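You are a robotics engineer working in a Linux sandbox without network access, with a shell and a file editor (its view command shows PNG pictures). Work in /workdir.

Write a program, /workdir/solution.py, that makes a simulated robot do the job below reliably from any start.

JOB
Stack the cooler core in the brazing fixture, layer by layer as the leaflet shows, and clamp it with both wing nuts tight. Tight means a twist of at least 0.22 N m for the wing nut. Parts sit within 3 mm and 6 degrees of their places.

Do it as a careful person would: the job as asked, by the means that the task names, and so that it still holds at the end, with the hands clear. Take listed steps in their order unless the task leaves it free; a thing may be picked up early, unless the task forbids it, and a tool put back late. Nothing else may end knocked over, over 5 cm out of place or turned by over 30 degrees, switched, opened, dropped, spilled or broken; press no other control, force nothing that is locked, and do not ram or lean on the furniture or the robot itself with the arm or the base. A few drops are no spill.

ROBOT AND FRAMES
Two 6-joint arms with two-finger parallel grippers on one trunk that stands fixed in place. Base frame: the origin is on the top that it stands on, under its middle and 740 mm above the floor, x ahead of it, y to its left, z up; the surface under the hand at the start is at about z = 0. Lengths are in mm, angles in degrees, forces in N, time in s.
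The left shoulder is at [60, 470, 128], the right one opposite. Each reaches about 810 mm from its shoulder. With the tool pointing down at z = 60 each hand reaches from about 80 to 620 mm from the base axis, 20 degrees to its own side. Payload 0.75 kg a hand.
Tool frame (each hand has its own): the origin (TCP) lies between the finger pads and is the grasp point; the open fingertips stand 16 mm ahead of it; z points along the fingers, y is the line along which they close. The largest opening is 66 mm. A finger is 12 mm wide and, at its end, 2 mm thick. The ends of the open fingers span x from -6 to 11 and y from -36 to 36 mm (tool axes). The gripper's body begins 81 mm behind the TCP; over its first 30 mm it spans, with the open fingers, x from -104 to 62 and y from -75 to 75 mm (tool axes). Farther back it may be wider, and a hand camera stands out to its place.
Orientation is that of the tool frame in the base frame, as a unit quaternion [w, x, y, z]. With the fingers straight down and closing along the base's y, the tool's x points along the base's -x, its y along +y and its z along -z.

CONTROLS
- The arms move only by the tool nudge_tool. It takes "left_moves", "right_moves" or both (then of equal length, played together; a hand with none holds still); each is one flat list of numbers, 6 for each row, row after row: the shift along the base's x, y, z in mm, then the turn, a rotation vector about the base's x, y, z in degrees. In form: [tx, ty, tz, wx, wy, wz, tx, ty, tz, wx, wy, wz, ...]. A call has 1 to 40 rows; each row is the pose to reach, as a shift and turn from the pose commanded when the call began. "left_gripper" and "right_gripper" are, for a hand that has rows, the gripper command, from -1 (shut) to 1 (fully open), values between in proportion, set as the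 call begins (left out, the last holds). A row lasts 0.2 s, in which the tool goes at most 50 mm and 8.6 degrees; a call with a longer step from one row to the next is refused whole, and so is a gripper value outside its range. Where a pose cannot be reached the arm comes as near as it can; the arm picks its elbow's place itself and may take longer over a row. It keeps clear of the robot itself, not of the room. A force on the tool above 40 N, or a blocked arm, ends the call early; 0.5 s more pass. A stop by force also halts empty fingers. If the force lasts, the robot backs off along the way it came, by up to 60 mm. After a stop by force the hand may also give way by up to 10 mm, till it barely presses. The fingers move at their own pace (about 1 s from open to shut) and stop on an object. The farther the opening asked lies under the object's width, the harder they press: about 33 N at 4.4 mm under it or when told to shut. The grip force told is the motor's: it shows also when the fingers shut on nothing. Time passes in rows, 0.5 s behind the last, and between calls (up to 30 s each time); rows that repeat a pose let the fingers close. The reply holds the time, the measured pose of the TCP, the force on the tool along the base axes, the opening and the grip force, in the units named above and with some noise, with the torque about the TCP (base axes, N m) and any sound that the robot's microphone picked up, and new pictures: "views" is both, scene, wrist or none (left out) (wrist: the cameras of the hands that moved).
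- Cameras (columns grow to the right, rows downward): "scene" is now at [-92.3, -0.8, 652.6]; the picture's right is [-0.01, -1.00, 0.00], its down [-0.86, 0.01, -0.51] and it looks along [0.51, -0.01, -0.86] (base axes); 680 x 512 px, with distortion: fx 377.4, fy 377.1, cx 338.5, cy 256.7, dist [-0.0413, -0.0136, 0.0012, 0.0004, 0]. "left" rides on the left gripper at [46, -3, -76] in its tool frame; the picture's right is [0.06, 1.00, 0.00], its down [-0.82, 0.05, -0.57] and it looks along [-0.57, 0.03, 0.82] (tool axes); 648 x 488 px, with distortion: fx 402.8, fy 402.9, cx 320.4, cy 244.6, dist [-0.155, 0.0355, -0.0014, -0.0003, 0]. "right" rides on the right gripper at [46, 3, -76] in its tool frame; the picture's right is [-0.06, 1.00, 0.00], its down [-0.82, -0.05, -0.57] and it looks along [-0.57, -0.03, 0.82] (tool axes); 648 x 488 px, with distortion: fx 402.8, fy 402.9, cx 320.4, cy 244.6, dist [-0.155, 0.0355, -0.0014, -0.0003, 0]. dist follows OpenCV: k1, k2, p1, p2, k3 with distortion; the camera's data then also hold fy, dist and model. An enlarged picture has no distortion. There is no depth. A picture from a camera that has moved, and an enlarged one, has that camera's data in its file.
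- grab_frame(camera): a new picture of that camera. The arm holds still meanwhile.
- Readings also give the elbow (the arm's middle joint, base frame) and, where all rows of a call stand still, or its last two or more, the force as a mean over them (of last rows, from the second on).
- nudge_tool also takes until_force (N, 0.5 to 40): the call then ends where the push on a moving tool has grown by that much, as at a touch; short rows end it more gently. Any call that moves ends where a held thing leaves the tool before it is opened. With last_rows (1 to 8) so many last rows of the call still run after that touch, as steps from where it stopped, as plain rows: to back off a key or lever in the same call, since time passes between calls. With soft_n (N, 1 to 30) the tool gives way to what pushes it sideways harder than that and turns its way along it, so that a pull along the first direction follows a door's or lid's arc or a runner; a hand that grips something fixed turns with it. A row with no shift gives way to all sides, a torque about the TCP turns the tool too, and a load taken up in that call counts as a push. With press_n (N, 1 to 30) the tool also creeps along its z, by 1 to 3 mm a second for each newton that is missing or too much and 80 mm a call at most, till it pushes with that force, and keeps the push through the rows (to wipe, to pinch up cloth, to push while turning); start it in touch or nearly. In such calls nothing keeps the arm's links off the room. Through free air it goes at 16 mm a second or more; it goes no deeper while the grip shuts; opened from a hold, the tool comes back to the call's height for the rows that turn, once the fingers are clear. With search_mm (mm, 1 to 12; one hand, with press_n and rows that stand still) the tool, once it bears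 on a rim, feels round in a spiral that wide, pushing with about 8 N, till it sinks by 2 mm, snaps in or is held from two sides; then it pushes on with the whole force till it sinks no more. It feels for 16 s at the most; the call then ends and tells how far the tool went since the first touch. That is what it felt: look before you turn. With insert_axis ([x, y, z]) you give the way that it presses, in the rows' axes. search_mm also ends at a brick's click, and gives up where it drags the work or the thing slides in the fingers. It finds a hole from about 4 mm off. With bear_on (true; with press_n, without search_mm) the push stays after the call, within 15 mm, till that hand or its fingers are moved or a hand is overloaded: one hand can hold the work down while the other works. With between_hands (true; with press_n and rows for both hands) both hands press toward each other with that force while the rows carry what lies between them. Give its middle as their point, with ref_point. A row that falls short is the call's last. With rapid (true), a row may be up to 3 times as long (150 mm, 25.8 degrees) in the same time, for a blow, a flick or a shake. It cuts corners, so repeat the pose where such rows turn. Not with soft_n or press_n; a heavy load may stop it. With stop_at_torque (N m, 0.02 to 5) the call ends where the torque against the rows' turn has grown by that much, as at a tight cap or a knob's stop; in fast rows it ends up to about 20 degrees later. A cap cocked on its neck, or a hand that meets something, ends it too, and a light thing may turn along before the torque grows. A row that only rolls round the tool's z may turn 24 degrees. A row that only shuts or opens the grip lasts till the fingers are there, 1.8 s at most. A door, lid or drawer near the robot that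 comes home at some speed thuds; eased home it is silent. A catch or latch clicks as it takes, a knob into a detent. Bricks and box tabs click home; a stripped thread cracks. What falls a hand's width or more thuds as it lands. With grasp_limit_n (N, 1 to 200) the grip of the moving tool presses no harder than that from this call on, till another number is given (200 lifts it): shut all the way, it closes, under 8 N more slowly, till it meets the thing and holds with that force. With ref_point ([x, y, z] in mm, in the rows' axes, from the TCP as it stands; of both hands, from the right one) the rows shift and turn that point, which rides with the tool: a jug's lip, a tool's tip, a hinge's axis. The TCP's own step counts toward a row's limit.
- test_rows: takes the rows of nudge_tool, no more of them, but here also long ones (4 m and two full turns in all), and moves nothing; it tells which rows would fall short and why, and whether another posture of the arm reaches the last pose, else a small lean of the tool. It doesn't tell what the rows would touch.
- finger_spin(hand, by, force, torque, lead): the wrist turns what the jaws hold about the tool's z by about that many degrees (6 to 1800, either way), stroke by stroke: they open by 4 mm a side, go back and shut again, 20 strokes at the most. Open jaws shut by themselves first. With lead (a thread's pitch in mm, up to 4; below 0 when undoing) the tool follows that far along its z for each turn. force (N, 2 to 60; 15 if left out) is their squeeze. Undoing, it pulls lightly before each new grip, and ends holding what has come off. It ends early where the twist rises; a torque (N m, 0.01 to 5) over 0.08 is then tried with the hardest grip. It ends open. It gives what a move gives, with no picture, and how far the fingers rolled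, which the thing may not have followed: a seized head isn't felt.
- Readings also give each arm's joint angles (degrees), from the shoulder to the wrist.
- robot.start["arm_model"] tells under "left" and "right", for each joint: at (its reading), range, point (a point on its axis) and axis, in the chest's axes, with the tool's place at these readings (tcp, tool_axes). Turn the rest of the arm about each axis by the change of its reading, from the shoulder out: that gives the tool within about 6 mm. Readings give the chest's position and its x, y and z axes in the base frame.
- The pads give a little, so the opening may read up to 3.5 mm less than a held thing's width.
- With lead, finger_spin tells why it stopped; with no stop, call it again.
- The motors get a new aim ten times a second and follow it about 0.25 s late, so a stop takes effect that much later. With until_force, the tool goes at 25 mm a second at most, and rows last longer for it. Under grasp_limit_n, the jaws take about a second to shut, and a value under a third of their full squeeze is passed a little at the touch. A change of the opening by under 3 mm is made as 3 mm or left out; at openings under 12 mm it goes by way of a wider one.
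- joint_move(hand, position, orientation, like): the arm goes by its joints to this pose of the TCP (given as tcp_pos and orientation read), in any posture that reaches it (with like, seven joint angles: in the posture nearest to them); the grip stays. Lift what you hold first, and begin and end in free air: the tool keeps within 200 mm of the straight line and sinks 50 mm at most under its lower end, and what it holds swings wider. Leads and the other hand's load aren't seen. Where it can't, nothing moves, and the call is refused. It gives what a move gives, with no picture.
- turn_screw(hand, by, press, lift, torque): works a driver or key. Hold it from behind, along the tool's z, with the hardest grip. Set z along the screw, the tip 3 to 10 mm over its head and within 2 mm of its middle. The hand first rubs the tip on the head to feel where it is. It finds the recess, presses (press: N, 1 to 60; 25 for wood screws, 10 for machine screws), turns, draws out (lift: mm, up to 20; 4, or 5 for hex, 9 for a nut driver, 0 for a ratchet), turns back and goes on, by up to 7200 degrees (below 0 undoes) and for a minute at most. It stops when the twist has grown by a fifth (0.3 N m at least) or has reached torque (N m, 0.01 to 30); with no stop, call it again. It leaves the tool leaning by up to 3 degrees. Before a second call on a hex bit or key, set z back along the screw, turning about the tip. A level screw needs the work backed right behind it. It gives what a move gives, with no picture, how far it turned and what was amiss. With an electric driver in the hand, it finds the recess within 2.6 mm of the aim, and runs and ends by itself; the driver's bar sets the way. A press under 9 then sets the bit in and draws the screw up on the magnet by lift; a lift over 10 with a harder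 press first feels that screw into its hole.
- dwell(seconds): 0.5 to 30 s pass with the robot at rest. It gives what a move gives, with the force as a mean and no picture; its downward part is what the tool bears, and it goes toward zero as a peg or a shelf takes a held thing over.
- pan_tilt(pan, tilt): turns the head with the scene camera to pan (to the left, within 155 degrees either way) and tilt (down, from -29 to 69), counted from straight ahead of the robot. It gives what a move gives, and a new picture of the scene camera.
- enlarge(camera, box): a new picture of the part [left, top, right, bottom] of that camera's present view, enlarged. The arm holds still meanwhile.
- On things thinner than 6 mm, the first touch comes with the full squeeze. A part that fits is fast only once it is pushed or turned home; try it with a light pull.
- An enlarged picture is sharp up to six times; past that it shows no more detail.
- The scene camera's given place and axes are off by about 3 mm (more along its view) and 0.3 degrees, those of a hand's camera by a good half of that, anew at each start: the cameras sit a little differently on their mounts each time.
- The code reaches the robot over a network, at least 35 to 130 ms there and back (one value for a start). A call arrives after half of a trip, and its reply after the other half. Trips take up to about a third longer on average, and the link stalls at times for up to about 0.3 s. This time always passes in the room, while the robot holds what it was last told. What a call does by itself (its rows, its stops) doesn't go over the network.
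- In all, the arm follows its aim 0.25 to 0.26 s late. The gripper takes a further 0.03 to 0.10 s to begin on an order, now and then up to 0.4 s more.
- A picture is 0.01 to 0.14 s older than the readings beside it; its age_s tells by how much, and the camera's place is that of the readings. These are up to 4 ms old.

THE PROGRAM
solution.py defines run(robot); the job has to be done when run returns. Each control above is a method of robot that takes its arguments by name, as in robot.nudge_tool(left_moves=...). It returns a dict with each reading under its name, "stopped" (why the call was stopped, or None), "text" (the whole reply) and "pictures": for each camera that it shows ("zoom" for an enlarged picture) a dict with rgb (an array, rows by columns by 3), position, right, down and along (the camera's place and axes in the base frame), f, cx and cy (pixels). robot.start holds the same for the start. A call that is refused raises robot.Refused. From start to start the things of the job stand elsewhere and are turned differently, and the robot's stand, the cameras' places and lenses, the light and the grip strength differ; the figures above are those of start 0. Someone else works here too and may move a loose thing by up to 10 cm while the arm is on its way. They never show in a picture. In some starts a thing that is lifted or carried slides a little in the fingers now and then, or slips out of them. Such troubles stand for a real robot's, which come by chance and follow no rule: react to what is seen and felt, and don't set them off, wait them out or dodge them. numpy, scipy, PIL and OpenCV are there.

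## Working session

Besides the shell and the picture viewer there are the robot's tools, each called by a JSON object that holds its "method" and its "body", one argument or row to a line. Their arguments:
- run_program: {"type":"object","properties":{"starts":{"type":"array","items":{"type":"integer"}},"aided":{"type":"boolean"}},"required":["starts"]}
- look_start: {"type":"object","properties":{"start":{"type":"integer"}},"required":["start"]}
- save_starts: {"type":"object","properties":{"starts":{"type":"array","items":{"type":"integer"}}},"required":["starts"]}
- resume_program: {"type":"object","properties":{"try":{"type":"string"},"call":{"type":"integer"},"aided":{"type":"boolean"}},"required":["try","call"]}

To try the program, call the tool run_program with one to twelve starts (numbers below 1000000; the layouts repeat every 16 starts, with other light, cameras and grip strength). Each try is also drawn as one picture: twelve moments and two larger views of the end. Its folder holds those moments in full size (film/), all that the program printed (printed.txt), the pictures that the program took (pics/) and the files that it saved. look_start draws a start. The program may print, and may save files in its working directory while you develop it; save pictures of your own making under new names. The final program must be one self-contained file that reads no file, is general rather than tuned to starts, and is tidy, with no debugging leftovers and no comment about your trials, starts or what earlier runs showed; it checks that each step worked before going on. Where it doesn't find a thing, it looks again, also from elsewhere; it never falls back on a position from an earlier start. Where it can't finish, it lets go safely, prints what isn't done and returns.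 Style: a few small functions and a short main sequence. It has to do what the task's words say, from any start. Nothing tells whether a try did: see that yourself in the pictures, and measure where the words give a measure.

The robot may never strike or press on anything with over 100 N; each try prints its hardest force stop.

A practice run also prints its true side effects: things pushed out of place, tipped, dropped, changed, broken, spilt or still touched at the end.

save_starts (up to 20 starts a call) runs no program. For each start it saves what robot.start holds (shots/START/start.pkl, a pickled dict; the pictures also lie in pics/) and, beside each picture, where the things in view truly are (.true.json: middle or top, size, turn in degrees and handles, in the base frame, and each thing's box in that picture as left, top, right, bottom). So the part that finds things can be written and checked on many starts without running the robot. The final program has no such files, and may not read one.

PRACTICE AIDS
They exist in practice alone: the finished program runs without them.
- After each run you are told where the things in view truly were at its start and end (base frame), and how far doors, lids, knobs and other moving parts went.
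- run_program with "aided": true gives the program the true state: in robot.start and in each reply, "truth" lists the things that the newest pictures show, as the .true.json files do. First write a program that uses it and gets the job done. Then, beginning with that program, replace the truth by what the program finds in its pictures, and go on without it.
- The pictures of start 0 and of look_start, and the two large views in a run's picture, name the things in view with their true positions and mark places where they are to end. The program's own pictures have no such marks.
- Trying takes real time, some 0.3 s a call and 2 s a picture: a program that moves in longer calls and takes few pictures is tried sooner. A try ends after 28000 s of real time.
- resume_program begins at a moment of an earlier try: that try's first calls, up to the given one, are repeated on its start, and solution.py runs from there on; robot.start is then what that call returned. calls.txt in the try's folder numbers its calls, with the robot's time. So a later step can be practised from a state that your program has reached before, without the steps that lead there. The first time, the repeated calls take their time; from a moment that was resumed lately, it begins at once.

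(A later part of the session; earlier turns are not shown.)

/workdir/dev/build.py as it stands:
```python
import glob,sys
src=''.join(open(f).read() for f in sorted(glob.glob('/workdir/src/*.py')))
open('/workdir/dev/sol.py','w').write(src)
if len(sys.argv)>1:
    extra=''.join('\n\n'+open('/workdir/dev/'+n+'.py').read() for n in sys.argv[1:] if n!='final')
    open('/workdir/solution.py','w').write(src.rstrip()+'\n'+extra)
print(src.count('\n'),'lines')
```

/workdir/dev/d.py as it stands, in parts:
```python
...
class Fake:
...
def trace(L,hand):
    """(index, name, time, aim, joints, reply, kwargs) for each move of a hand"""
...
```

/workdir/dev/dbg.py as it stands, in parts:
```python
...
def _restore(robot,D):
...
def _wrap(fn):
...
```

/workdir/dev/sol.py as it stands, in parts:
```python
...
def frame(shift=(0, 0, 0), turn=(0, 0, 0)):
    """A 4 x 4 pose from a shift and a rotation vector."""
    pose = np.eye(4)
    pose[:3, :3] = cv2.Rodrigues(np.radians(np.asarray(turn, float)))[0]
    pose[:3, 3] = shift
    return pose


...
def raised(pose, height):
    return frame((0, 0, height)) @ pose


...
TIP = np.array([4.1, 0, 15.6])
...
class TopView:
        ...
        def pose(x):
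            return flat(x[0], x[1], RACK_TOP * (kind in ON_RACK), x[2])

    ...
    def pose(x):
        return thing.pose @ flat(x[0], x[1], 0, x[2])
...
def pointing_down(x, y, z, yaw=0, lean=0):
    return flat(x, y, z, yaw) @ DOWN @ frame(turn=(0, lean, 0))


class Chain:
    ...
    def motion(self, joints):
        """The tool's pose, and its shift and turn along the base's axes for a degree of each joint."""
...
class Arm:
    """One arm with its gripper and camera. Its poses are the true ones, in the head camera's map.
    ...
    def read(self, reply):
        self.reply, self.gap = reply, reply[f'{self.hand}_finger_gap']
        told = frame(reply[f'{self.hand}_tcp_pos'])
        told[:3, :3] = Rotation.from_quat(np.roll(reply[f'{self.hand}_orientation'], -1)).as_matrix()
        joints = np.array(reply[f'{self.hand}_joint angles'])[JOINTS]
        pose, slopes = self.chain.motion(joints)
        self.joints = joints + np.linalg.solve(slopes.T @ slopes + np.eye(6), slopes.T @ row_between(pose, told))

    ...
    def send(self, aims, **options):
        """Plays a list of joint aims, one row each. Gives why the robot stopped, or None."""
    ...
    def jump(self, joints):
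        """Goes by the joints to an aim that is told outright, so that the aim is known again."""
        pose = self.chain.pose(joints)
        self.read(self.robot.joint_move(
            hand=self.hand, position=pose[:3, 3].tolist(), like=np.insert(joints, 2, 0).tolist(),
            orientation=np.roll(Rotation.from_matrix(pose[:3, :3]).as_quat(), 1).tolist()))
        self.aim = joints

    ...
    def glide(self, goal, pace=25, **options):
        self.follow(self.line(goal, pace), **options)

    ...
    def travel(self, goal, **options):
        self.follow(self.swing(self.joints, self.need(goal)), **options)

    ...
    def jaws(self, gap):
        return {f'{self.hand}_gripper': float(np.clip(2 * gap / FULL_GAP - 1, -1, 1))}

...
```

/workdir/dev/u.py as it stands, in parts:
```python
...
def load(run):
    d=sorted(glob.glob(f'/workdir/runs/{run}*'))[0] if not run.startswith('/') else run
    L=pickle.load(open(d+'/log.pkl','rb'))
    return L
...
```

{"method": "resume_program", "body": {
  "try": "012_start7",
  "call": 96
}}

```text
start 7: the program ran to its end; ended at 225 s after 26 calls; force stops 0; side effects: bp plate2 is still touched; picture: runs/013_start7/film.png
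truly, at the start (base frame, mm): thick side plate middle [436.0, -130.0, 15.0], turned -83.0 degrees; short bar middle [284.0, -291.0, 5.0], turned 142.0 degrees; short bar middle [323.0, -364.0, 5.0], turned -121.0 degrees; wide fin middle [322.0, 294.0, 5.0], turned -98.0 degrees; thin parting sheet middle [352.0, -139.0, 13.0], turned -83.0 degrees; long bar middle [529.0, 326.0, 5.0], turned 120.0 degrees; long bar middle [446.0, 318.0, 5.0], turned 92.0 degrees; narrow fin middle [400.0, 296.0, 5.0], turned -88.0 degrees; thin parting sheet middle [268.0, -149.0, 13.0], turned -83.0 degrees; short bar middle [429.0, -2.0, 5.0], turned 88.0 degrees; short bar middle [547.0, 211.0, 5.0], turned 2.0 degrees; wide fin middle [160.0, 264.0, 5.0], turned -3.0 degrees; thick side plate middle [183.0, -159.0, 15.0], turned -83.0 degrees; graphite block middle [377.0, 108.0, 5.0], turned -103.0 degrees; pressure bar middle [487.0, 91.0, 5.0], turned -89.0 degrees; wing nut middle [559.0, -355.0, 10.0], turned 47.0 degrees
truly, at the end (base frame, mm): thick side plate middle [260.0, 70.0, 107.0], turned 90.0 degrees; short bar middle [284.0, -291.0, 5.0], turned 142.0 degrees; wide fin middle [322.0, 294.0, 5.0], turned -98.0 degrees; thin parting sheet middle [352.0, -139.0, 13.0], turned -83.0 degrees; long bar middle [529.0, 326.0, 5.0], turned 120.0 degrees; long bar middle [446.0, 318.0, 5.0], turned 92.0 degrees; narrow fin middle [400.0, 296.0, 5.0], turned -88.0 degrees; thin parting sheet middle [268.0, -149.0, 13.0], turned -83.0 degrees; short bar middle [429.0, -2.0, 5.0], turned 88.0 degrees; short bar middle [547.0, 211.0, 5.0], turned 2.0 degrees; wide fin middle [160.0, 264.0, 5.0], turned -3.0 degrees; thick side plate middle [183.0, -159.0, 15.0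], turned -83.0 degrees; graphite block middle [377.0, 108.0, 5.0], turned -103.0 degrees; pressure bar middle [487.0, 91.0, 5.0], turned -89.0 degrees; wing nut middle [559.0, -355.0, 10.0], turned 47.0 degrees; wing nut middle [559.0, -306.0, 10.0], turned -170.0 degrees
 119.2] [ 68.1  43.2  44.5   3.7  86.8 157.5] [1.0, 3.3, -1.2] [-0.15, 0.08, 0.03]
dwell t204.5 [259.7, 61.4, 119.3] [ 68.1  43.2  44.5   3.7  86.7 157.5] [1.1, 3.6, -1.0] [-0.11, 0.1, -0.01]
dwell t206.0 [259.8, 61.3, 119.6] [ 68.1  43.2  44.5   3.7  86.7 157.5] [0.5, 2.6, -1.3] [-0.13, 0.07, -0.02]
dwell t207.5 [259.8, 61.3, 119.7] [ 68.1  43.2  44.5   3.7  86.7 157.5] [0.5, 2.7, 0.0] [-0.1, 0.06, -0.02]
dwell t209.1 [259.9, 61.4, 119.8] [ 68.1  43.2  44.5   3.7  86.7 157.5] [1.4, 1.5, -1.2] [-0.07, 0.05, 0.02]
zero t209.9 [259.9, 61.4, 119.9] [ 68.1  43.2  44.5   3.7  86.7 157.5] [0.8, 2.1, -0.5] [-0.09, 0.07, -0.04]
zero t210.7 [259.9, 61.4, 119.9] [ 68.1  43.2  44.5   3.7  86.7 157.5] [1.6, 2.1, -1.0] [-0.08, 0.05, 0.01]
zero t211.5 [260.0, 61.4, 120.0] [ 68.1  43.2  44.5   3.7  86.7 157.5] [1.3, 2.3, -0.8] [-0.09, 0.05, -0.03]
zero t212.3 [260.0, 61.4, 120.0] [ 68.1  43.1  44.5   3.7  86.7 157.5] [0.3, 1.9, -1.0] [-0.07, 0.03, 0.0]
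zero t213.1 [260.0, 61.4, 120.1] [ 68.1  43.1  44.5   3.7  86.7 157.5] [-0.3, 1.6, -1.0] [-0.09, 0.05, 0.0]
zero t213.9 [260.0, 61.4, 120.1] [ 68.1  43.1  44.5   3.7  86.7 157.5] [0.6, 0.6, -1.0] [-0.08, 0.05, -0.01]
dz 2 t214.7 [259.9, 61.2, 120.1] [ 68.1  43.1  44.5   3.7  86.8 157.5] [-4.0, -8.5, -4.9] [0.2, -0.08, 0.0]
dwell t215.8 [260.0, 61.3, 120.5] [ 68.1  43.1  44.5   3.7  86.9 157.5] [-3.7, -8.0, -4.9] [0.15, -0.09, -0.01]
dz 2 t216.6 [259.8, 60.9, 121.5] [ 68.1  43.1  44.3   3.7  87.1 157.5] [-3.4, -9.1, -5.7] [0.16, -0.04, 0.0]
dwell t217.7 [260.2, 61.3, 123.0] [ 68.1  43.1  44.    3.7  87.3 157.5] [-3.9, -8.5, -5.9] [0.18, -0.06, -0.01]
dz 2 t218.5 [260.0, 61.1, 124.8] [ 68.1  43.1  43.7   3.7  87.7 157.5] [-4.1, -10.0, -5.0] [0.18, -0.09, 0.01]
dwell t219.6 [260.1, 61.3, 125.2] [ 68.1  43.1  43.6   3.7  87.7 157.5] [-3.2, -9.5, -5.3] [0.14, -0.07, 0.0]
dz -2 t220.4 [260.1, 61.4, 125.3] [ 68.1  43.1  43.6   3.7  87.6 157.5] [1.5, 3.8, 0.4] [-0.19, 0.09, 0.05]
dwell t221.5 [260.1, 61.4, 125.3] [ 68.1  43.1  43.6   3.7  87.6 157.5] [1.0, 3.5, -1.0] [-0.16, 0.09, 0.02]
dz -2 t222.3 [260.7, 62.5, 125.4] [ 68.1  43.1  43.6   3.7  87.3 157.5] [4.5, 8.8, 3.2] [-0.19, 0.07, 0.01]
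dwell t223.4 [260.6, 62.4, 125.2] [ 68.1  43.1  43.7   3.7  87.3 157.5] [2.7, 7.8, 2.2] [-0.16, 0.06, 0.0]
dz -2 t224.2 [260.6, 62.5, 122.8] [ 68.1  43.1  44.1   3.7  86.8 157.5] [4.8, 10.2, 1.2] [-0.16, 0.08, 0.01]
dwell t225.3 [260.6, 62.4, 122.6] [ 68.1  43.1  44.1   3.7  86.8 157.5] [2.7, 8.0, 1.2] [-0.17, 0.04, -0.01]
calls 27 real 22 s
```

```bash
cd /workdir; head -8 runs/013_start7/printed.txt; python3 - <<'E'
import sys; sys.path.insert(0,'/workdir/dev')
from u import *
L=load('012_start7')
for i in (95,96): print(np.array(L[i][1]['right_moves']).reshape(-1,6), L[i][2]['right_joint angles'], L[i][2]['right_tcp_pos'])
E
```

```text
start t198.3 [259.3, 60.9, 118.8] [ 68.1  43.3  44.5   3.7  87.  157.5] [-2.7, -4.8, -3.8] [0.04, 0.03, 0.03]
dwell t199.4 [259.5, 61.3, 118.9] [ 68.1  43.3  44.5   3.7  86.8 157.5] [1.2, 3.5, -0.5] [-0.19, 0.08, -0.03]
dwell t200.6 [259.6, 61.3, 119.0] [ 68.1  43.2  44.5   3.7  86.8 157.5] [1.7, 2.4, -0.8] [-0.16, 0.06, -0.03]
dwell t201.8 [259.6, 61.4, 119.1] [ 68.1  43.2  44.5   3.7  86.8 157.5] [1.8, 1.9, 0.1] [-0.16, 0.11, -0.03]
dwell t203.1 [259.7, 61.4, 119.2] [ 68.1  43.2  44.5   3.7  86.8 157.5] [1.0, 3.3, -1.2] [-0.15, 0.08, 0.03]
dwell t204.5 [259.7, 61.4, 119.3] [ 68.1  43.2  44.5   3.7  86.7 157.5] [1.1, 3.6, -1.0] [-0.11, 0.1, -0.01]
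dwell t206.0 [259.8, 61.3, 119.6] [ 68.1  43.2  44.5   3.7  86.7 157.5] [0.5, 2.6, -1.3] [-0.13, 0.07, -0.02]
dwell t207.5 [259.8, 61.3, 119.7] [ 68.1  43.2  44.5   3.7  86.7 157.5] [0.5, 2.7, 0.0] [-0.1, 0.06, -0.02]
[[ 0.52  1.5   2.99  0.48 -0.26  0.01]
 [ 0.52  1.5   2.99  0.48 -0.26  0.01]
 [ 0.52  1.5   2.99  0.48 -0.26  0.01]
 [ 0.52  1.5   2.99  0.48 -0.26  0.01]
 [ 0.05  0.32  0.59  0.09 -0.1   0.01]] [68.1, 43.3, 0.0, 44.7, 3.3, 86.1, 157.5] [261.5, 62.3, 117.8]
[[-1.45 -1.8  -2.56 -0.53  0.46  0.02]
 [-1.45 -1.8  -2.56 -0.53  0.46  0.02]
 [-1.45 -1.8  -2.56 -0.53  0.46  0.02]
 [-1.45 -1.8  -2.56 -0.53  0.46  0.02]
 [-0.17 -0.14 -0.24 -0.01  0.08 -0.01]] [68.1, 43.3, 0.0, 44.5, 3.7, 87.0, 157.5] [259.5, 61.1, 119.0]
```

```bash
cd /workdir/dev; cat > e14.py <<'E'
from d import *
def rows(run,hand):
    L=load(run); arm=Arm(Fake(L),hand); out=[]
    for i,n,tm,aim,j,r,k in trace(L,hand):
        if hand+'_moves' not in k: continue
        J=arm.chain.motion(j)[1]; W=np.r_[np.array(r[hand+'_wrist_force'])/1000*180/np.pi,r[hand+'_torque']]
        out.append((i,j,j-aim,J.T@W,r[hand+'_grasp_force']>3))
    return out
if __name__=='__main__':
  R=rows(sys.argv[1],sys.argv[2])
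  free=[x for x in R if not x[4]]
  K=[]
  for q in range(6):
    A=np.array([[x[2][q],1] for x in free]); b=np.array([x[3][q] for x in free]); c=np.linalg.lstsq(A,b,rcond=None)[0]; K.append(c); print(q,c,np.std(A@c-b))
  K=np.array(K)
  for i,j,lag,tau,held in R:
    if i>int(sys.argv[3]): print(i,'H' if held else ' ','lag',lag[[0,1,2,4]],'tau',tau[[0,1,2,4]],'lag by tau - lag',((tau-K[:,1])/K[:,0]-lag)[[0,1,2,3,4]])
E
python3 e14.py 012_start7 right 70
```

```text
0 [0.   0.02] 0.2816480054221592
1 [-0.71  1.06] 0.5591248196808107
2 [ 1.66 -0.39] 1.544550225415457
3 [0.14 0.02] 0.13321418319202302
4 [ 0.14 -0.08] 1.1441376837392425
5 [ 0.01 -0.  ] 0.024413163376266513
72   lag [-0.05  1.33  0.3  -0.04] tau [-0.    0.27  0.25 -0.1 ] lag by tau - lag [-7.04 -0.22  0.09  0.31 -0.08]
74   lag [0.   1.36 0.18 0.03] tau [-0.05 -0.57 -1.89 -1.  ] lag by tau - lag [-20.3    0.95  -1.08  -0.49  -6.73]
75   lag [-0.    1.4   0.3   0.16] tau [0.24 0.56 1.62 1.12] lag by tau - lag [56.3  -0.69  0.91  0.2   8.53]
77   lag [ 0.04  1.81 -0.04  0.19] tau [-0.15 -0.42 -1.4  -0.9 ] lag by tau - lag [-47.05   0.29  -0.57  -1.05  -6.14]
79   lag [0.05 1.41 0.43 0.11] tau [-0.25  1.31  2.42  1.4 ] lag by tau - lag [-72.1   -1.76   1.26  -0.77  10.61]
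80   lag [0.08 1.64 0.34 0.01] tau [ 0.66 -0.14 -1.11 -0.75] lag by tau - lag [166.19   0.06  -0.77   1.21  -4.92]
81   lag [ 0.02  1.6   0.23 -0.16] tau [ 0.68 -1.07 -2.59 -1.58] lag by tau - lag [172.05   1.41  -1.55   0.96 -10.73]
82   lag [ 0.03  1.56  0.29 -0.17] tau [-0.36  0.19 -0.07 -0.26] lag by tau - lag [-100.51   -0.34   -0.1    -1.66   -1.14]
83   lag [ 0.02  1.58  0.27 -0.15] tau [ 0.19  0.24 -0.27 -0.42] lag by tau - lag [42.18 -0.42 -0.19  0.36 -2.33]
84 H lag [ 0.01  1.57  0.33 -0.22] tau [ 0.06 -2.25 -3.55 -1.76] lag by tau - lag [  9.96   3.1   -2.23  -1.58 -11.98]
85 H lag [-0.    1.74  0.43 -0.09] tau [ 0.02  1.24  0.44 -0.25] lag by tau - lag [-0.61 -1.99  0.06 -0.4  -1.12]
86 H lag [-0.01  1.75  0.35  0.13] tau [ 0.09  1.15  0.47 -0.19] lag by tau - lag [16.43 -1.86  0.16 -0.06 -0.97]
87 H lag [-0.16  0.2   1.43 -0.23] tau [-0.11  2.15  4.09  3.07] lag by tau - lag [-35.14  -1.73   1.27  -0.96  23.09]
88 H lag [-0.18  0.61  0.76  0.19] tau [0.38 1.44 3.03 2.6 ] lag by tau - lag [93.25 -1.14  1.3   0.16 19.23]
89 H lag [-0.08  2.17 -0.3   0.34] tau [0.54 1.72 1.52 0.58] lag by tau - lag [135.77  -3.09   1.45   1.39   4.44]
91 H lag [-0.    1.8   0.12  0.24] tau [-0.11 -1.12 -2.71 -2.22] lag by tau - lag [-34.4    1.28  -1.52  -0.64 -15.8 ]
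92 H lag [-0.02  1.85  0.69 -0.21] tau [-0.19  1.45  0.78 -0.06] lag by tau - lag [-56.14  -2.39   0.01  -0.62   0.36]
93 H lag [-0.02  1.86  0.83 -0.19] tau [ 0.17  0.75 -0.08 -0.43] lag by tau - lag [39.32 -1.42 -0.64 -0.11 -2.35]
94 H lag [ 0.02  1.87  0.83 -0.12] tau [-0.37  1.04  0.79  0.31] lag by tau - lag [-103.46   -1.83   -0.12   -1.26    2.96]
95 H lag [-0.02  1.85  0.54 -0.31] tau [-0.29  1.46  0.25 -0.62] lag by tau - lag [-83.63  -2.41  -0.16  -0.39  -3.59]
96 H lag [-0.01  1.92  0.13  0.57] tau [0.08 1.86 2.2  1.32] lag by tau - lag [13.61 -3.05  1.43 -0.33  9.56]
99 H lag [0.01 1.74 0.63 0.13] tau [0.07 2.07 3.02 1.98] lag by tau - lag [12.43 -3.15  1.42 -0.54 14.85]
100 H lag [0.   1.88 0.43 0.2 ] tau [ 0.21  0.54 -0.5  -0.76] lag by tau - lag [47.66 -1.15 -0.5   0.39 -5.17]
101 H lag [0.03 1.89 0.47 0.16] tau [ 0.12  0.03 -0.5  -0.47] lag by tau - lag [24.34 -0.43 -0.54 -0.   -3.01]
102 H lag [-0.01  1.82  0.6   0.1 ] tau [0.33 2.93 3.44 1.95] lag by tau - lag [80.56 -4.45  1.7   0.28 14.66]
103 H lag [-0.01  1.92  0.22  0.32] tau [0.31 2.22 2.8  1.68] lag by tau - lag [73.67 -3.56  1.7   0.47 12.43]
104 H lag [-0.11  0.16  0.18  0.09] tau [-0.28 -2.46 -1.73 -0.26] lag by tau - lag [-80.01   4.81  -0.98   0.29  -1.41]
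105 H lag [ 0.    1.5   0.62 -0.  ] tau [0.45 1.58 2.03 1.14] lag by tau - lag [111.42  -2.22   0.83   0.23   8.87]
106 H lag [0.02 1.48 0.15 0.47] tau [-0.    0.73  1.63  1.25] lag by tau - lag [-6.93 -1.02  1.07  0.11  9.2 ]
```

```bash
cd /workdir/dev; cat > x4.py <<'E'
import zlib
def _load(f): return _pk.loads(zlib.decompress(open(f,'rb').read()))
def _exp(robot):
    b=_restore(robot,_load('/workdir/runs/012_start7/state_end_106.z')); a=b.arms[1]
    a.read(robot.start); a.jump(a.joints-np.array([0,1.9,0.4,0,0,0])-np.array([0,0,2,0,-2,0]))
    def show(tag): print(tag,'t%.0f'%a.reply['time'],'z %.1f'%a.chain.pose(a.joints)[2,3],'lag',' '.join('%5.2f'%v for v in a.joints-a.aim))
    show('jump')
    for rep in range(2):
      base=a.aim
      for q,s in ((2,1),(2,-1),(4,1),(4,-1),(2,1),(2,-1),(1,2),(1,-2),(2,1),(2,-1)):
        d=np.zeros(6); d[q]=s
        a.send([base+d]*4); show('q%d %+d taut '%(q,s))
        a.send([base]); show('      slack')
      a.send([base-np.array([0,0,0,0,0,6*k]) for k in range(1,11)]+[base-np.array([0,0,0,0,0,60])]*2); show('spun')
run=_wrap(_exp)
E
python3 build.py dbg x4
```

```text
1263 lines
```

{"method": "resume_program", "body": {
  "try": "012_start7",
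  "call": 96
}}

```text
start 7: the program ran to its end; ended at 250 s after 43 calls; force stops 0; side effects: bp plate2 is still touched; picture: runs/014_start7/film.png
truly, at the start (base frame, mm): thick side plate middle [436.0, -130.0, 15.0], turned -83.0 degrees; short bar middle [284.0, -291.0, 5.0], turned 142.0 degrees; short bar middle [323.0, -364.0, 5.0], turned -121.0 degrees; wide fin middle [322.0, 294.0, 5.0], turned -98.0 degrees; thin parting sheet middle [352.0, -139.0, 13.0], turned -83.0 degrees; long bar middle [529.0, 326.0, 5.0], turned 120.0 degrees; long bar middle [446.0, 318.0, 5.0], turned 92.0 degrees; narrow fin middle [400.0, 296.0, 5.0], turned -88.0 degrees; thin parting sheet middle [268.0, -149.0, 13.0], turned -83.0 degrees; short bar middle [429.0, -2.0, 5.0], turned 88.0 degrees; short bar middle [547.0, 211.0, 5.0], turned 2.0 degrees; wide fin middle [160.0, 264.0, 5.0], turned -3.0 degrees; thick side plate middle [183.0, -159.0, 15.0], turned -83.0 degrees; graphite block middle [377.0, 108.0, 5.0], turned -103.0 degrees; pressure bar middle [487.0, 91.0, 5.0], turned -89.0 degrees; wing nut middle [559.0, -355.0, 10.0], turned 47.0 degrees
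truly, at the end (base frame, mm): thick side plate middle [256.0, 63.0, 121.0], turned -151.0 degrees; short bar middle [284.0, -291.0, 5.0], turned 142.0 degrees; wide fin middle [322.0, 294.0, 5.0], turned -98.0 degrees; thin parting sheet middle [352.0, -139.0, 13.0], turned -83.0 degrees; long bar middle [529.0, 326.0, 5.0], turned 120.0 degrees; long bar middle [446.0, 318.0, 5.0], turned 92.0 degrees; narrow fin middle [400.0, 296.0, 5.0], turned -88.0 degrees; thin parting sheet middle [268.0, -149.0, 13.0], turned -83.0 degrees; short bar middle [429.0, -2.0, 5.0], turned 88.0 degrees; short bar middle [547.0, 211.0, 5.0], turned 2.0 degrees; wide fin middle [160.0, 264.0, 5.0], turned -3.0 degrees; thick side plate middle [183.0, -159.0, 15.0], turned -83.0 degrees; graphite block middle [377.0, 108.0, 5.0], turned -103.0 degrees; pressure bar middle [487.0, 91.0, 5.0], turned -89.0 degrees; wing nut middle [559.0, -355.0, 10.0], turned 47.0 degrees; wing nut middle [559.0, -306.0, 10.0], turned -170.0 degrees
  0.18  0.01 -0.12  0.05
q4 +1 taut  t205 z 130.1 lag -0.01  1.85  0.31 -0.06 -0.46  0.07
      slack t206 z 130.3 lag -0.03  1.83  0.33 -0.02  0.22  0.06
q4 -1 taut  t207 z 130.9 lag -0.02  1.82  0.27  0.02  0.60  0.06
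      slack t208 z 130.9 lag  0.00  1.81  0.27 -0.01  0.08  0.07
q2 +1 taut  t209 z 126.6 lag -0.02  1.81  0.06  0.01 -0.09  0.04
      slack t210 z 127.6 lag -0.01  1.80  0.88 -0.06  0.02  0.05
q2 -1 taut  t212 z 134.6 lag  0.00  1.75  0.70 -0.06  0.02  0.08
      slack t212 z 131.2 lag -0.01  1.76  0.30 -0.09 -0.01  0.06
q1 +2 taut  t214 z 120.9 lag  0.03  0.68  0.51 -0.09  0.05  0.06
      slack t215 z 121.0 lag  0.02  2.72  0.42 -0.07  0.20  0.06
q1 -2 taut  t216 z 139.0 lag -0.02  2.81  0.59 -0.08 -0.21  0.07
      slack t217 z 139.6 lag  0.00  0.82  0.46 -0.09  0.09  0.04
q2 +1 taut  t218 z 135.5 lag  0.02  0.91  0.01 -0.11  0.24  0.08
      slack t219 z 135.7 lag  0.01  0.91  1.01  0.02  0.04  0.08
q2 -1 taut  t220 z 142.1 lag -0.01  0.93  0.81  0.06  0.00  0.04
      slack t221 z 138.4 lag -0.00  0.92  0.52  0.02 -0.36  0.03
spun t224 z 138.9 lag  0.02  0.98  0.30 -0.02  0.09  0.59
q2 +1 taut  t226 z 135.1 lag  0.01  0.99 -0.04  0.11  0.04  0.13
      slack t227 z 140.0 lag -0.01  1.02 -0.00  0.13  0.58  0.14
q2 -1 taut  t228 z 143.1 lag  0.02  1.05  0.44  0.03  0.03  0.11
      slack t229 z 139.4 lag  0.01  1.05  0.10  0.11 -0.17  0.15
q4 +1 taut  t230 z 136.4 lag  0.01  1.03  0.61  0.02 -0.18  0.09
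      slack t231 z 136.6 lag -0.00  1.05  0.55 -0.07  0.53  0.08
q4 -1 taut  t232 z 136.9 lag -0.00  1.09  0.53 -0.03  0.04  0.12
      slack t233 z 136.7 lag -0.00  1.09  0.50  0.02  0.03  0.13
q2 +1 taut  t235 z 133.4 lag  0.03  1.11  0.06 -0.19 -0.01  0.13
      slack t235 z 136.7 lag  0.03  1.10  0.48 -0.07  0.23  0.09
q2 -1 taut  t237 z 142.2 lag  0.01  1.10  0.48 -0.06  0.32  0.17
      slack t238 z 136.6 lag  0.01  1.11  0.50 -0.09 -0.22  0.12
q1 +2 taut  t239 z 121.3 lag  0.04  0.79  0.23  0.01  0.40  0.13
      slack t240 z 121.6 lag  0.00  2.78  0.20  0.07  0.36  0.11
q1 -2 taut  t241 z 139.0 lag -0.01  3.07  0.11 -0.07  0.20  0.08
      slack t242 z 139.3 lag  0.00  1.04  0.10 -0.07  0.18  0.08
q2 +1 taut  t244 z 133.1 lag  0.03  1.05  0.21 -0.06  0.06  0.08
      slack t244 z 136.2 lag -0.01  1.13  0.49 -0.12  0.42  0.08
q2 -1 taut  t246 z 143.4 lag -0.01  1.11  0.24 -0.14  0.36  0.16
      slack t247 z 138.3 lag -0.01  1.15  0.10 -0.08  0.18  0.13
spun t250 z 137.4 lag  0.00  1.14  0.29 -0.05 -0.05  0.23
calls 44 real 30 s
```

```bash
cd /workdir; cat runs/014_start7/printed.txt
```

```text
jump t199 z 121.3 lag -0.02  1.89  1.91  0.01 -0.99  0.06
q2 +1 taut  t201 z 127.5 lag  0.00  1.86 -0.22 -0.06  0.23  0.07
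      slack t201 z 130.7 lag -0.04  1.81  0.28 -0.03  0.36  0.05
q2 -1 taut  t203 z 137.0 lag -0.03  1.84  0.10  0.01  0.41  0.04
      slack t204 z 130.8 lag -0.03  1.87  0.18  0.01 -0.12  0.05
q4 +1 taut  t205 z 130.1 lag -0.01  1.85  0.31 -0.06 -0.46  0.07
      slack t206 z 130.3 lag -0.03  1.83  0.33 -0.02  0.22  0.06
q4 -1 taut  t207 z 130.9 lag -0.02  1.82  0.27  0.02  0.60  0.06
      slack t208 z 130.9 lag  0.00  1.81  0.27 -0.01  0.08  0.07
q2 +1 taut  t209 z 126.6 lag -0.02  1.81  0.06  0.01 -0.09  0.04
      slack t210 z 127.6 lag -0.01  1.80  0.88 -0.06  0.02  0.05
q2 -1 taut  t212 z 134.6 lag  0.00  1.75  0.70 -0.06  0.02  0.08
      slack t212 z 131.2 lag -0.01  1.76  0.30 -0.09 -0.01  0.06
q1 +2 taut  t214 z 120.9 lag  0.03  0.68  0.51 -0.09  0.05  0.06
      slack t215 z 121.0 lag  0.02  2.72  0.42 -0.07  0.20  0.06
q1 -2 taut  t216 z 139.0 lag -0.02  2.81  0.59 -0.08 -0.21  0.07
      slack t217 z 139.6 lag  0.00  0.82  0.46 -0.09  0.09  0.04
q2 +1 taut  t218 z 135.5 lag  0.02  0.91  0.01 -0.11  0.24  0.08
      slack t219 z 135.7 lag  0.01  0.91  1.01  0.02  0.04  0.08
q2 -1 taut  t220 z 142.1 lag -0.01  0.93  0.81  0.06  0.00  0.04
      slack t221 z 138.4 lag -0.00  0.92  0.52  0.02 -0.36  0.03
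spun t224 z 138.9 lag  0.02  0.98  0.30 -0.02  0.09  0.59
q2 +1 taut  t226 z 135.1 lag  0.01  0.99 -0.04  0.11  0.04  0.13
      slack t227 z 140.0 lag -0.01  1.02 -0.00  0.13  0.58  0.14
q2 -1 taut  t228 z 143.1 lag  0.02  1.05  0.44  0.03  0.03  0.11
      slack t229 z 139.4 lag  0.01  1.05  0.10  0.11 -0.17  0.15
q4 +1 taut  t230 z 136.4 lag  0.01  1.03  0.61  0.02 -0.18  0.09
      slack t231 z 136.6 lag -0.00  1.05  0.55 -0.07  0.53  0.08
q4 -1 taut  t232 z 136.9 lag -0.00  1.09  0.53 -0.03  0.04  0.12
      slack t233 z 136.7 lag -0.00  1.09  0.50  0.02  0.03  0.13
q2 +1 taut  t235 z 133.4 lag  0.03  1.11  0.06 -0.19 -0.01  0.13
      slack t235 z 136.7 lag  0.03  1.10  0.48 -0.07  0.23  0.09
q2 -1 taut  t237 z 142.2 lag  0.01  1.10  0.48 -0.06  0.32  0.17
      slack t238 z 136.6 lag  0.01  1.11  0.50 -0.09 -0.22  0.12
q1 +2 taut  t239 z 121.3 lag  0.04  0.79  0.23  0.01  0.40  0.13
      slack t240 z 121.6 lag  0.00  2.78  0.20  0.07  0.36  0.11
q1 -2 taut  t241 z 139.0 lag -0.01  3.07  0.11 -0.07  0.20  0.08
      slack t242 z 139.3 lag  0.00  1.04  0.10 -0.07  0.18  0.08
q2 +1 taut  t244 z 133.1 lag  0.03  1.05  0.21 -0.06  0.06  0.08
      slack t244 z 136.2 lag -0.01  1.13  0.49 -0.12  0.42  0.08
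q2 -1 taut  t246 z 143.4 lag -0.01  1.11  0.24 -0.14  0.36  0.16
      slack t247 z 138.3 lag -0.01  1.15  0.10 -0.08  0.18  0.13
spun t250 z 137.4 lag  0.00  1.14  0.29 -0.05 -0.05  0.23
calls 44 real 30 s
```

```bash
cd /workdir/dev; cat >> dbg.py <<'E'
def _load(f):
    import zlib,glob
    return _pk.loads(zlib.decompress(open(glob.glob('/workdir/runs/'+f)[0],'rb').read()))
E
cat > x4.py <<'E'
def _exp(robot):
    b=_restore(robot,_load('012_start7/state_end_106.z')); a=b.arms[0]
    a.read(robot.start)
    def show(tag): print(tag,'tip',(a.pose@frame(TIP))[:3,3],'lag',' '.join('%5.2f'%v for v in a.joints-a.aim),a.reply.get('left_mean force'),a.reply['left_torque'])
    for (x,y,lean) in((500,440,0),(300,450,20)):
        g=pointing_down(x,y,0,0,lean)@frame(-TIP)
        a.travel(raised(g,130),**a.jaws(0)); a.glide(raised(g,20)); a.glide(raised(g,5)); show('near')
        a.glide(raised(g,-1),free=False); show('touch')
        J=a.chain.motion(a.joints)[1]; base=a.aim; d=-J[2]*180/np.pi/1000/np.array([80,80,80,10,10,10])*180/np.pi; print(np.round(d,2))
        for F in(1,2,4,6,10,14,6,0):
            a.send([base+d*F]*4); show('F %d'%F)
        a.glide(raised(g,130))
np.set_printoptions(precision=2)
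run=_wrap(_exp)
E
python3 build.py dbg x4
```

```text
1263 lines
```

{"method": "resume_program", "body": {
  "try": "012_start7",
  "call": 96
}}

```text
start 7: the program ran to its end; ended at 216 s after 10 calls; force stops 1, the hardest at 40 N; side effects: bp plate2 is still touched; picture: runs/015_start7/film.png
truly, at the start (base frame, mm): thick side plate middle [436.0, -130.0, 15.0], turned -83.0 degrees; short bar middle [284.0, -291.0, 5.0], turned 142.0 degrees; short bar middle [323.0, -364.0, 5.0], turned -121.0 degrees; wide fin middle [322.0, 294.0, 5.0], turned -98.0 degrees; thin parting sheet middle [352.0, -139.0, 13.0], turned -83.0 degrees; long bar middle [529.0, 326.0, 5.0], turned 120.0 degrees; long bar middle [446.0, 318.0, 5.0], turned 92.0 degrees; narrow fin middle [400.0, 296.0, 5.0], turned -88.0 degrees; thin parting sheet middle [268.0, -149.0, 13.0], turned -83.0 degrees; short bar middle [429.0, -2.0, 5.0], turned 88.0 degrees; short bar middle [547.0, 211.0, 5.0], turned 2.0 degrees; wide fin middle [160.0, 264.0, 5.0], turned -3.0 degrees; thick side plate middle [183.0, -159.0, 15.0], turned -83.0 degrees; graphite block middle [377.0, 108.0, 5.0], turned -103.0 degrees; pressure bar middle [487.0, 91.0, 5.0], turned -89.0 degrees; wing nut middle [559.0, -355.0, 10.0], turned 47.0 degrees
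truly, at the end (base frame, mm): thick side plate middle [260.0, 69.0, 104.0], turned 90.0 degrees; short bar middle [284.0, -291.0, 5.0], turned 142.0 degrees; wide fin middle [322.0, 294.0, 5.0], turned -98.0 degrees; thin parting sheet middle [352.0, -139.0, 13.0], turned -83.0 degrees; long bar middle [529.0, 326.0, 5.0], turned 120.0 degrees; long bar middle [446.0, 318.0, 5.0], turned 92.0 degrees; narrow fin middle [400.0, 296.0, 5.0], turned -88.0 degrees; thin parting sheet middle [268.0, -149.0, 13.0], turned -83.0 degrees; short bar middle [429.0, -2.0, 5.0], turned 88.0 degrees; short bar middle [547.0, 211.0, 5.0], turned 2.0 degrees; wide fin middle [160.0, 264.0, 5.0], turned -3.0 degrees; thick side plate middle [183.0, -159.0, 15.0], turned -83.0 degrees; graphite block middle [377.0, 108.0, 5.0], turned -103.0 degrees; pressure bar middle [487.0, 91.0, 5.0], turned -89.0 degrees; wing nut middle [559.0, -355.0, 10.0], turned 47.0 degrees; wing nut middle [559.0, -306.0, 10.0], turned -170.0 degrees
near tip [500.68 438.56   4.44] lag  0.04  1.35  0.39  0.20 -0.05 -0.17 None [-0.07, 0.16, 0.03]
touch tip [499.68 439.96  -0.83] lag  0.09  0.26 -0.08 -0.02  0.09 -0.08 [2.6, -0.21, 3.81] [0.01, 0.17, 0.0]
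[ 0.    0.32  0.19 -0.02  0.03  0.  ]
F 1 tip [499.69 439.96  -1.03] lag  0.08 -0.05 -0.23  0.02 -0.01 -0.14 [6.05, -0.69, 13.04] [0.02, 0.31, -0.02]
F 2 tip [499.68 439.95  -1.04] lag  0.08 -0.39 -0.39  0.04 -0.07 -0.14 [3.57, -0.77, 13.01] [0.07, 0.06, -0.01]
F 4 tip [499.71 439.91  -1.15] lag  0.05 -1.05 -0.71  0.17 -0.22 -0.18 [6.47, -1.24, 17.48] [0.09, 0.09, -0.03]
F 6 tip [499.73 439.94  -1.26] lag  0.08 -1.69 -1.06  0.13 -0.33 -0.14 [8.99, -1.38, 21.23] [-0.02, 0.29, -0.05]
F 10 tip [499.96 441.18  -0.85] lag -0.02  1.28  0.44  0.10  0.02 -0.12 [14.49, -1.43, 34.93] [0.01, 0.2, 0.03]
d'%F)
    ~~~~~~^^^^^^^^^^^^^^
  File "solution.py", line 721, in send
    self.read(self.robot.nudge_tool(**{f'{self.hand}_moves': rows.tolist()}, **options))
              ~~~~~~~~~~~~~~~~~~~~~^^^^^^^^^^^^^^^^^^^^^^^^^^^^^^^^^^^^^^^^^^^^^^^^^^^^
  File "solution.py", line 1280, in f
    try: r=getattr(s.r,n)(**k)
           ~~~~~~~~~~~~~~^^^^^
           ~~~~~~~~~~~~^^
Refused: row 1 steps farther than a row can; nothing moved

calls 11 real 17 s
```

```bash
cd /workdir; cat runs/015_start7/printed.txt
```

```text
near tip [500.68 438.56   4.44] lag  0.04  1.35  0.39  0.20 -0.05 -0.17 None [-0.07, 0.16, 0.03]
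touch tip [499.68 439.96  -0.83] lag  0.09  0.26 -0.08 -0.02  0.09 -0.08 [2.6, -0.21, 3.81] [0.01, 0.17, 0.0]
[ 0.    0.32  0.19 -0.02  0.03  0.  ]
F 1 tip [499.69 439.96  -1.03] lag  0.08 -0.05 -0.23  0.02 -0.01 -0.14 [6.05, -0.69, 13.04] [0.02, 0.31, -0.02]
F 2 tip [499.68 439.95  -1.04] lag  0.08 -0.39 -0.39  0.04 -0.07 -0.14 [3.57, -0.77, 13.01] [0.07, 0.06, -0.01]
F 4 tip [499.71 439.91  -1.15] lag  0.05 -1.05 -0.71  0.17 -0.22 -0.18 [6.47, -1.24, 17.48] [0.09, 0.09, -0.03]
F 6 tip [499.73 439.94  -1.26] lag  0.08 -1.69 -1.06  0.13 -0.33 -0.14 [8.99, -1.38, 21.23] [-0.02, 0.29, -0.05]
F 10 tip [499.96 441.18  -0.85] lag -0.02  1.28  0.44  0.10  0.02 -0.12 [14.49, -1.43, 34.93] [0.01, 0.2, 0.03]
d'%F)
    ~~~~~~^^^^^^^^^^^^^^
  File "solution.py", line 721, in send
    self.read(self.robot.nudge_tool(**{f'{self.hand}_moves': rows.tolist()}, **options))
              ~~~~~~~~~~~~~~~~~~~~~^^^^^^^^^^^^^^^^^^^^^^^^^^^^^^^^^^^^^^^^^^^^^^^^^^^^
  File "solution.py", line 1280, in f
    try: r=getattr(s.r,n)(**k)
           ~~~~~~~~~~~~~~^^^^^
           ~~~~~~~~~~~~^^
Refused: row 1 steps farther than a row can; nothing moved

calls 11 real 17 s
```

```bash
cd /workdir; cat runs/015_start7/trace.txt | head -5; cat runs/*/trace.txt | grep -o "stopped: .*" | cut -c1-250 | sed 's/[0-9]\+/N/g' | sort | uniq -c; cd dev; python3 - <<'E'
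from d import *
L=load('015_start7')
for n,k,r,_ in L[-3:]:
    if 'text' in r: print(np.array(k['left_moves']).reshape(-1,6)[-1], r['left_tcp_pos'], r['left_joint angles'])
E
```

```text
  @9 nudge_tool stopped: stopped in row 4 (left hand): the force on the tool passed its limit at 40 N (the readings are from after the stop); the commanded pose is now the measured one stops so far: 1, the hardest at 40 N|stopped in row 4 (left hand): the force on the tool passed its limit at 40 N (the readings are from after the stop); the commanded pose is now the measured one
REFUSED nudge_tool row 1 steps farther than a row can; nothing moved
Traceback (most recent call last):
  File "solution.py", line 1337, in run
    try: fn(_Rec(robot))
[-3.99  0.37 -6.5   0.1   1.07 -0.03] [505.5, 438.0, 16.0] [3.5, 26.0, 0.0, 95.3, 1.6, 57.1, 2.4]
[ -8.27   0.76 -12.71   0.2    2.13  -0.06] [505.7, 439.2, 16.4] [3.4, 25.9, 0.0, 95.4, 1.4, 57.1, 2.5]
```

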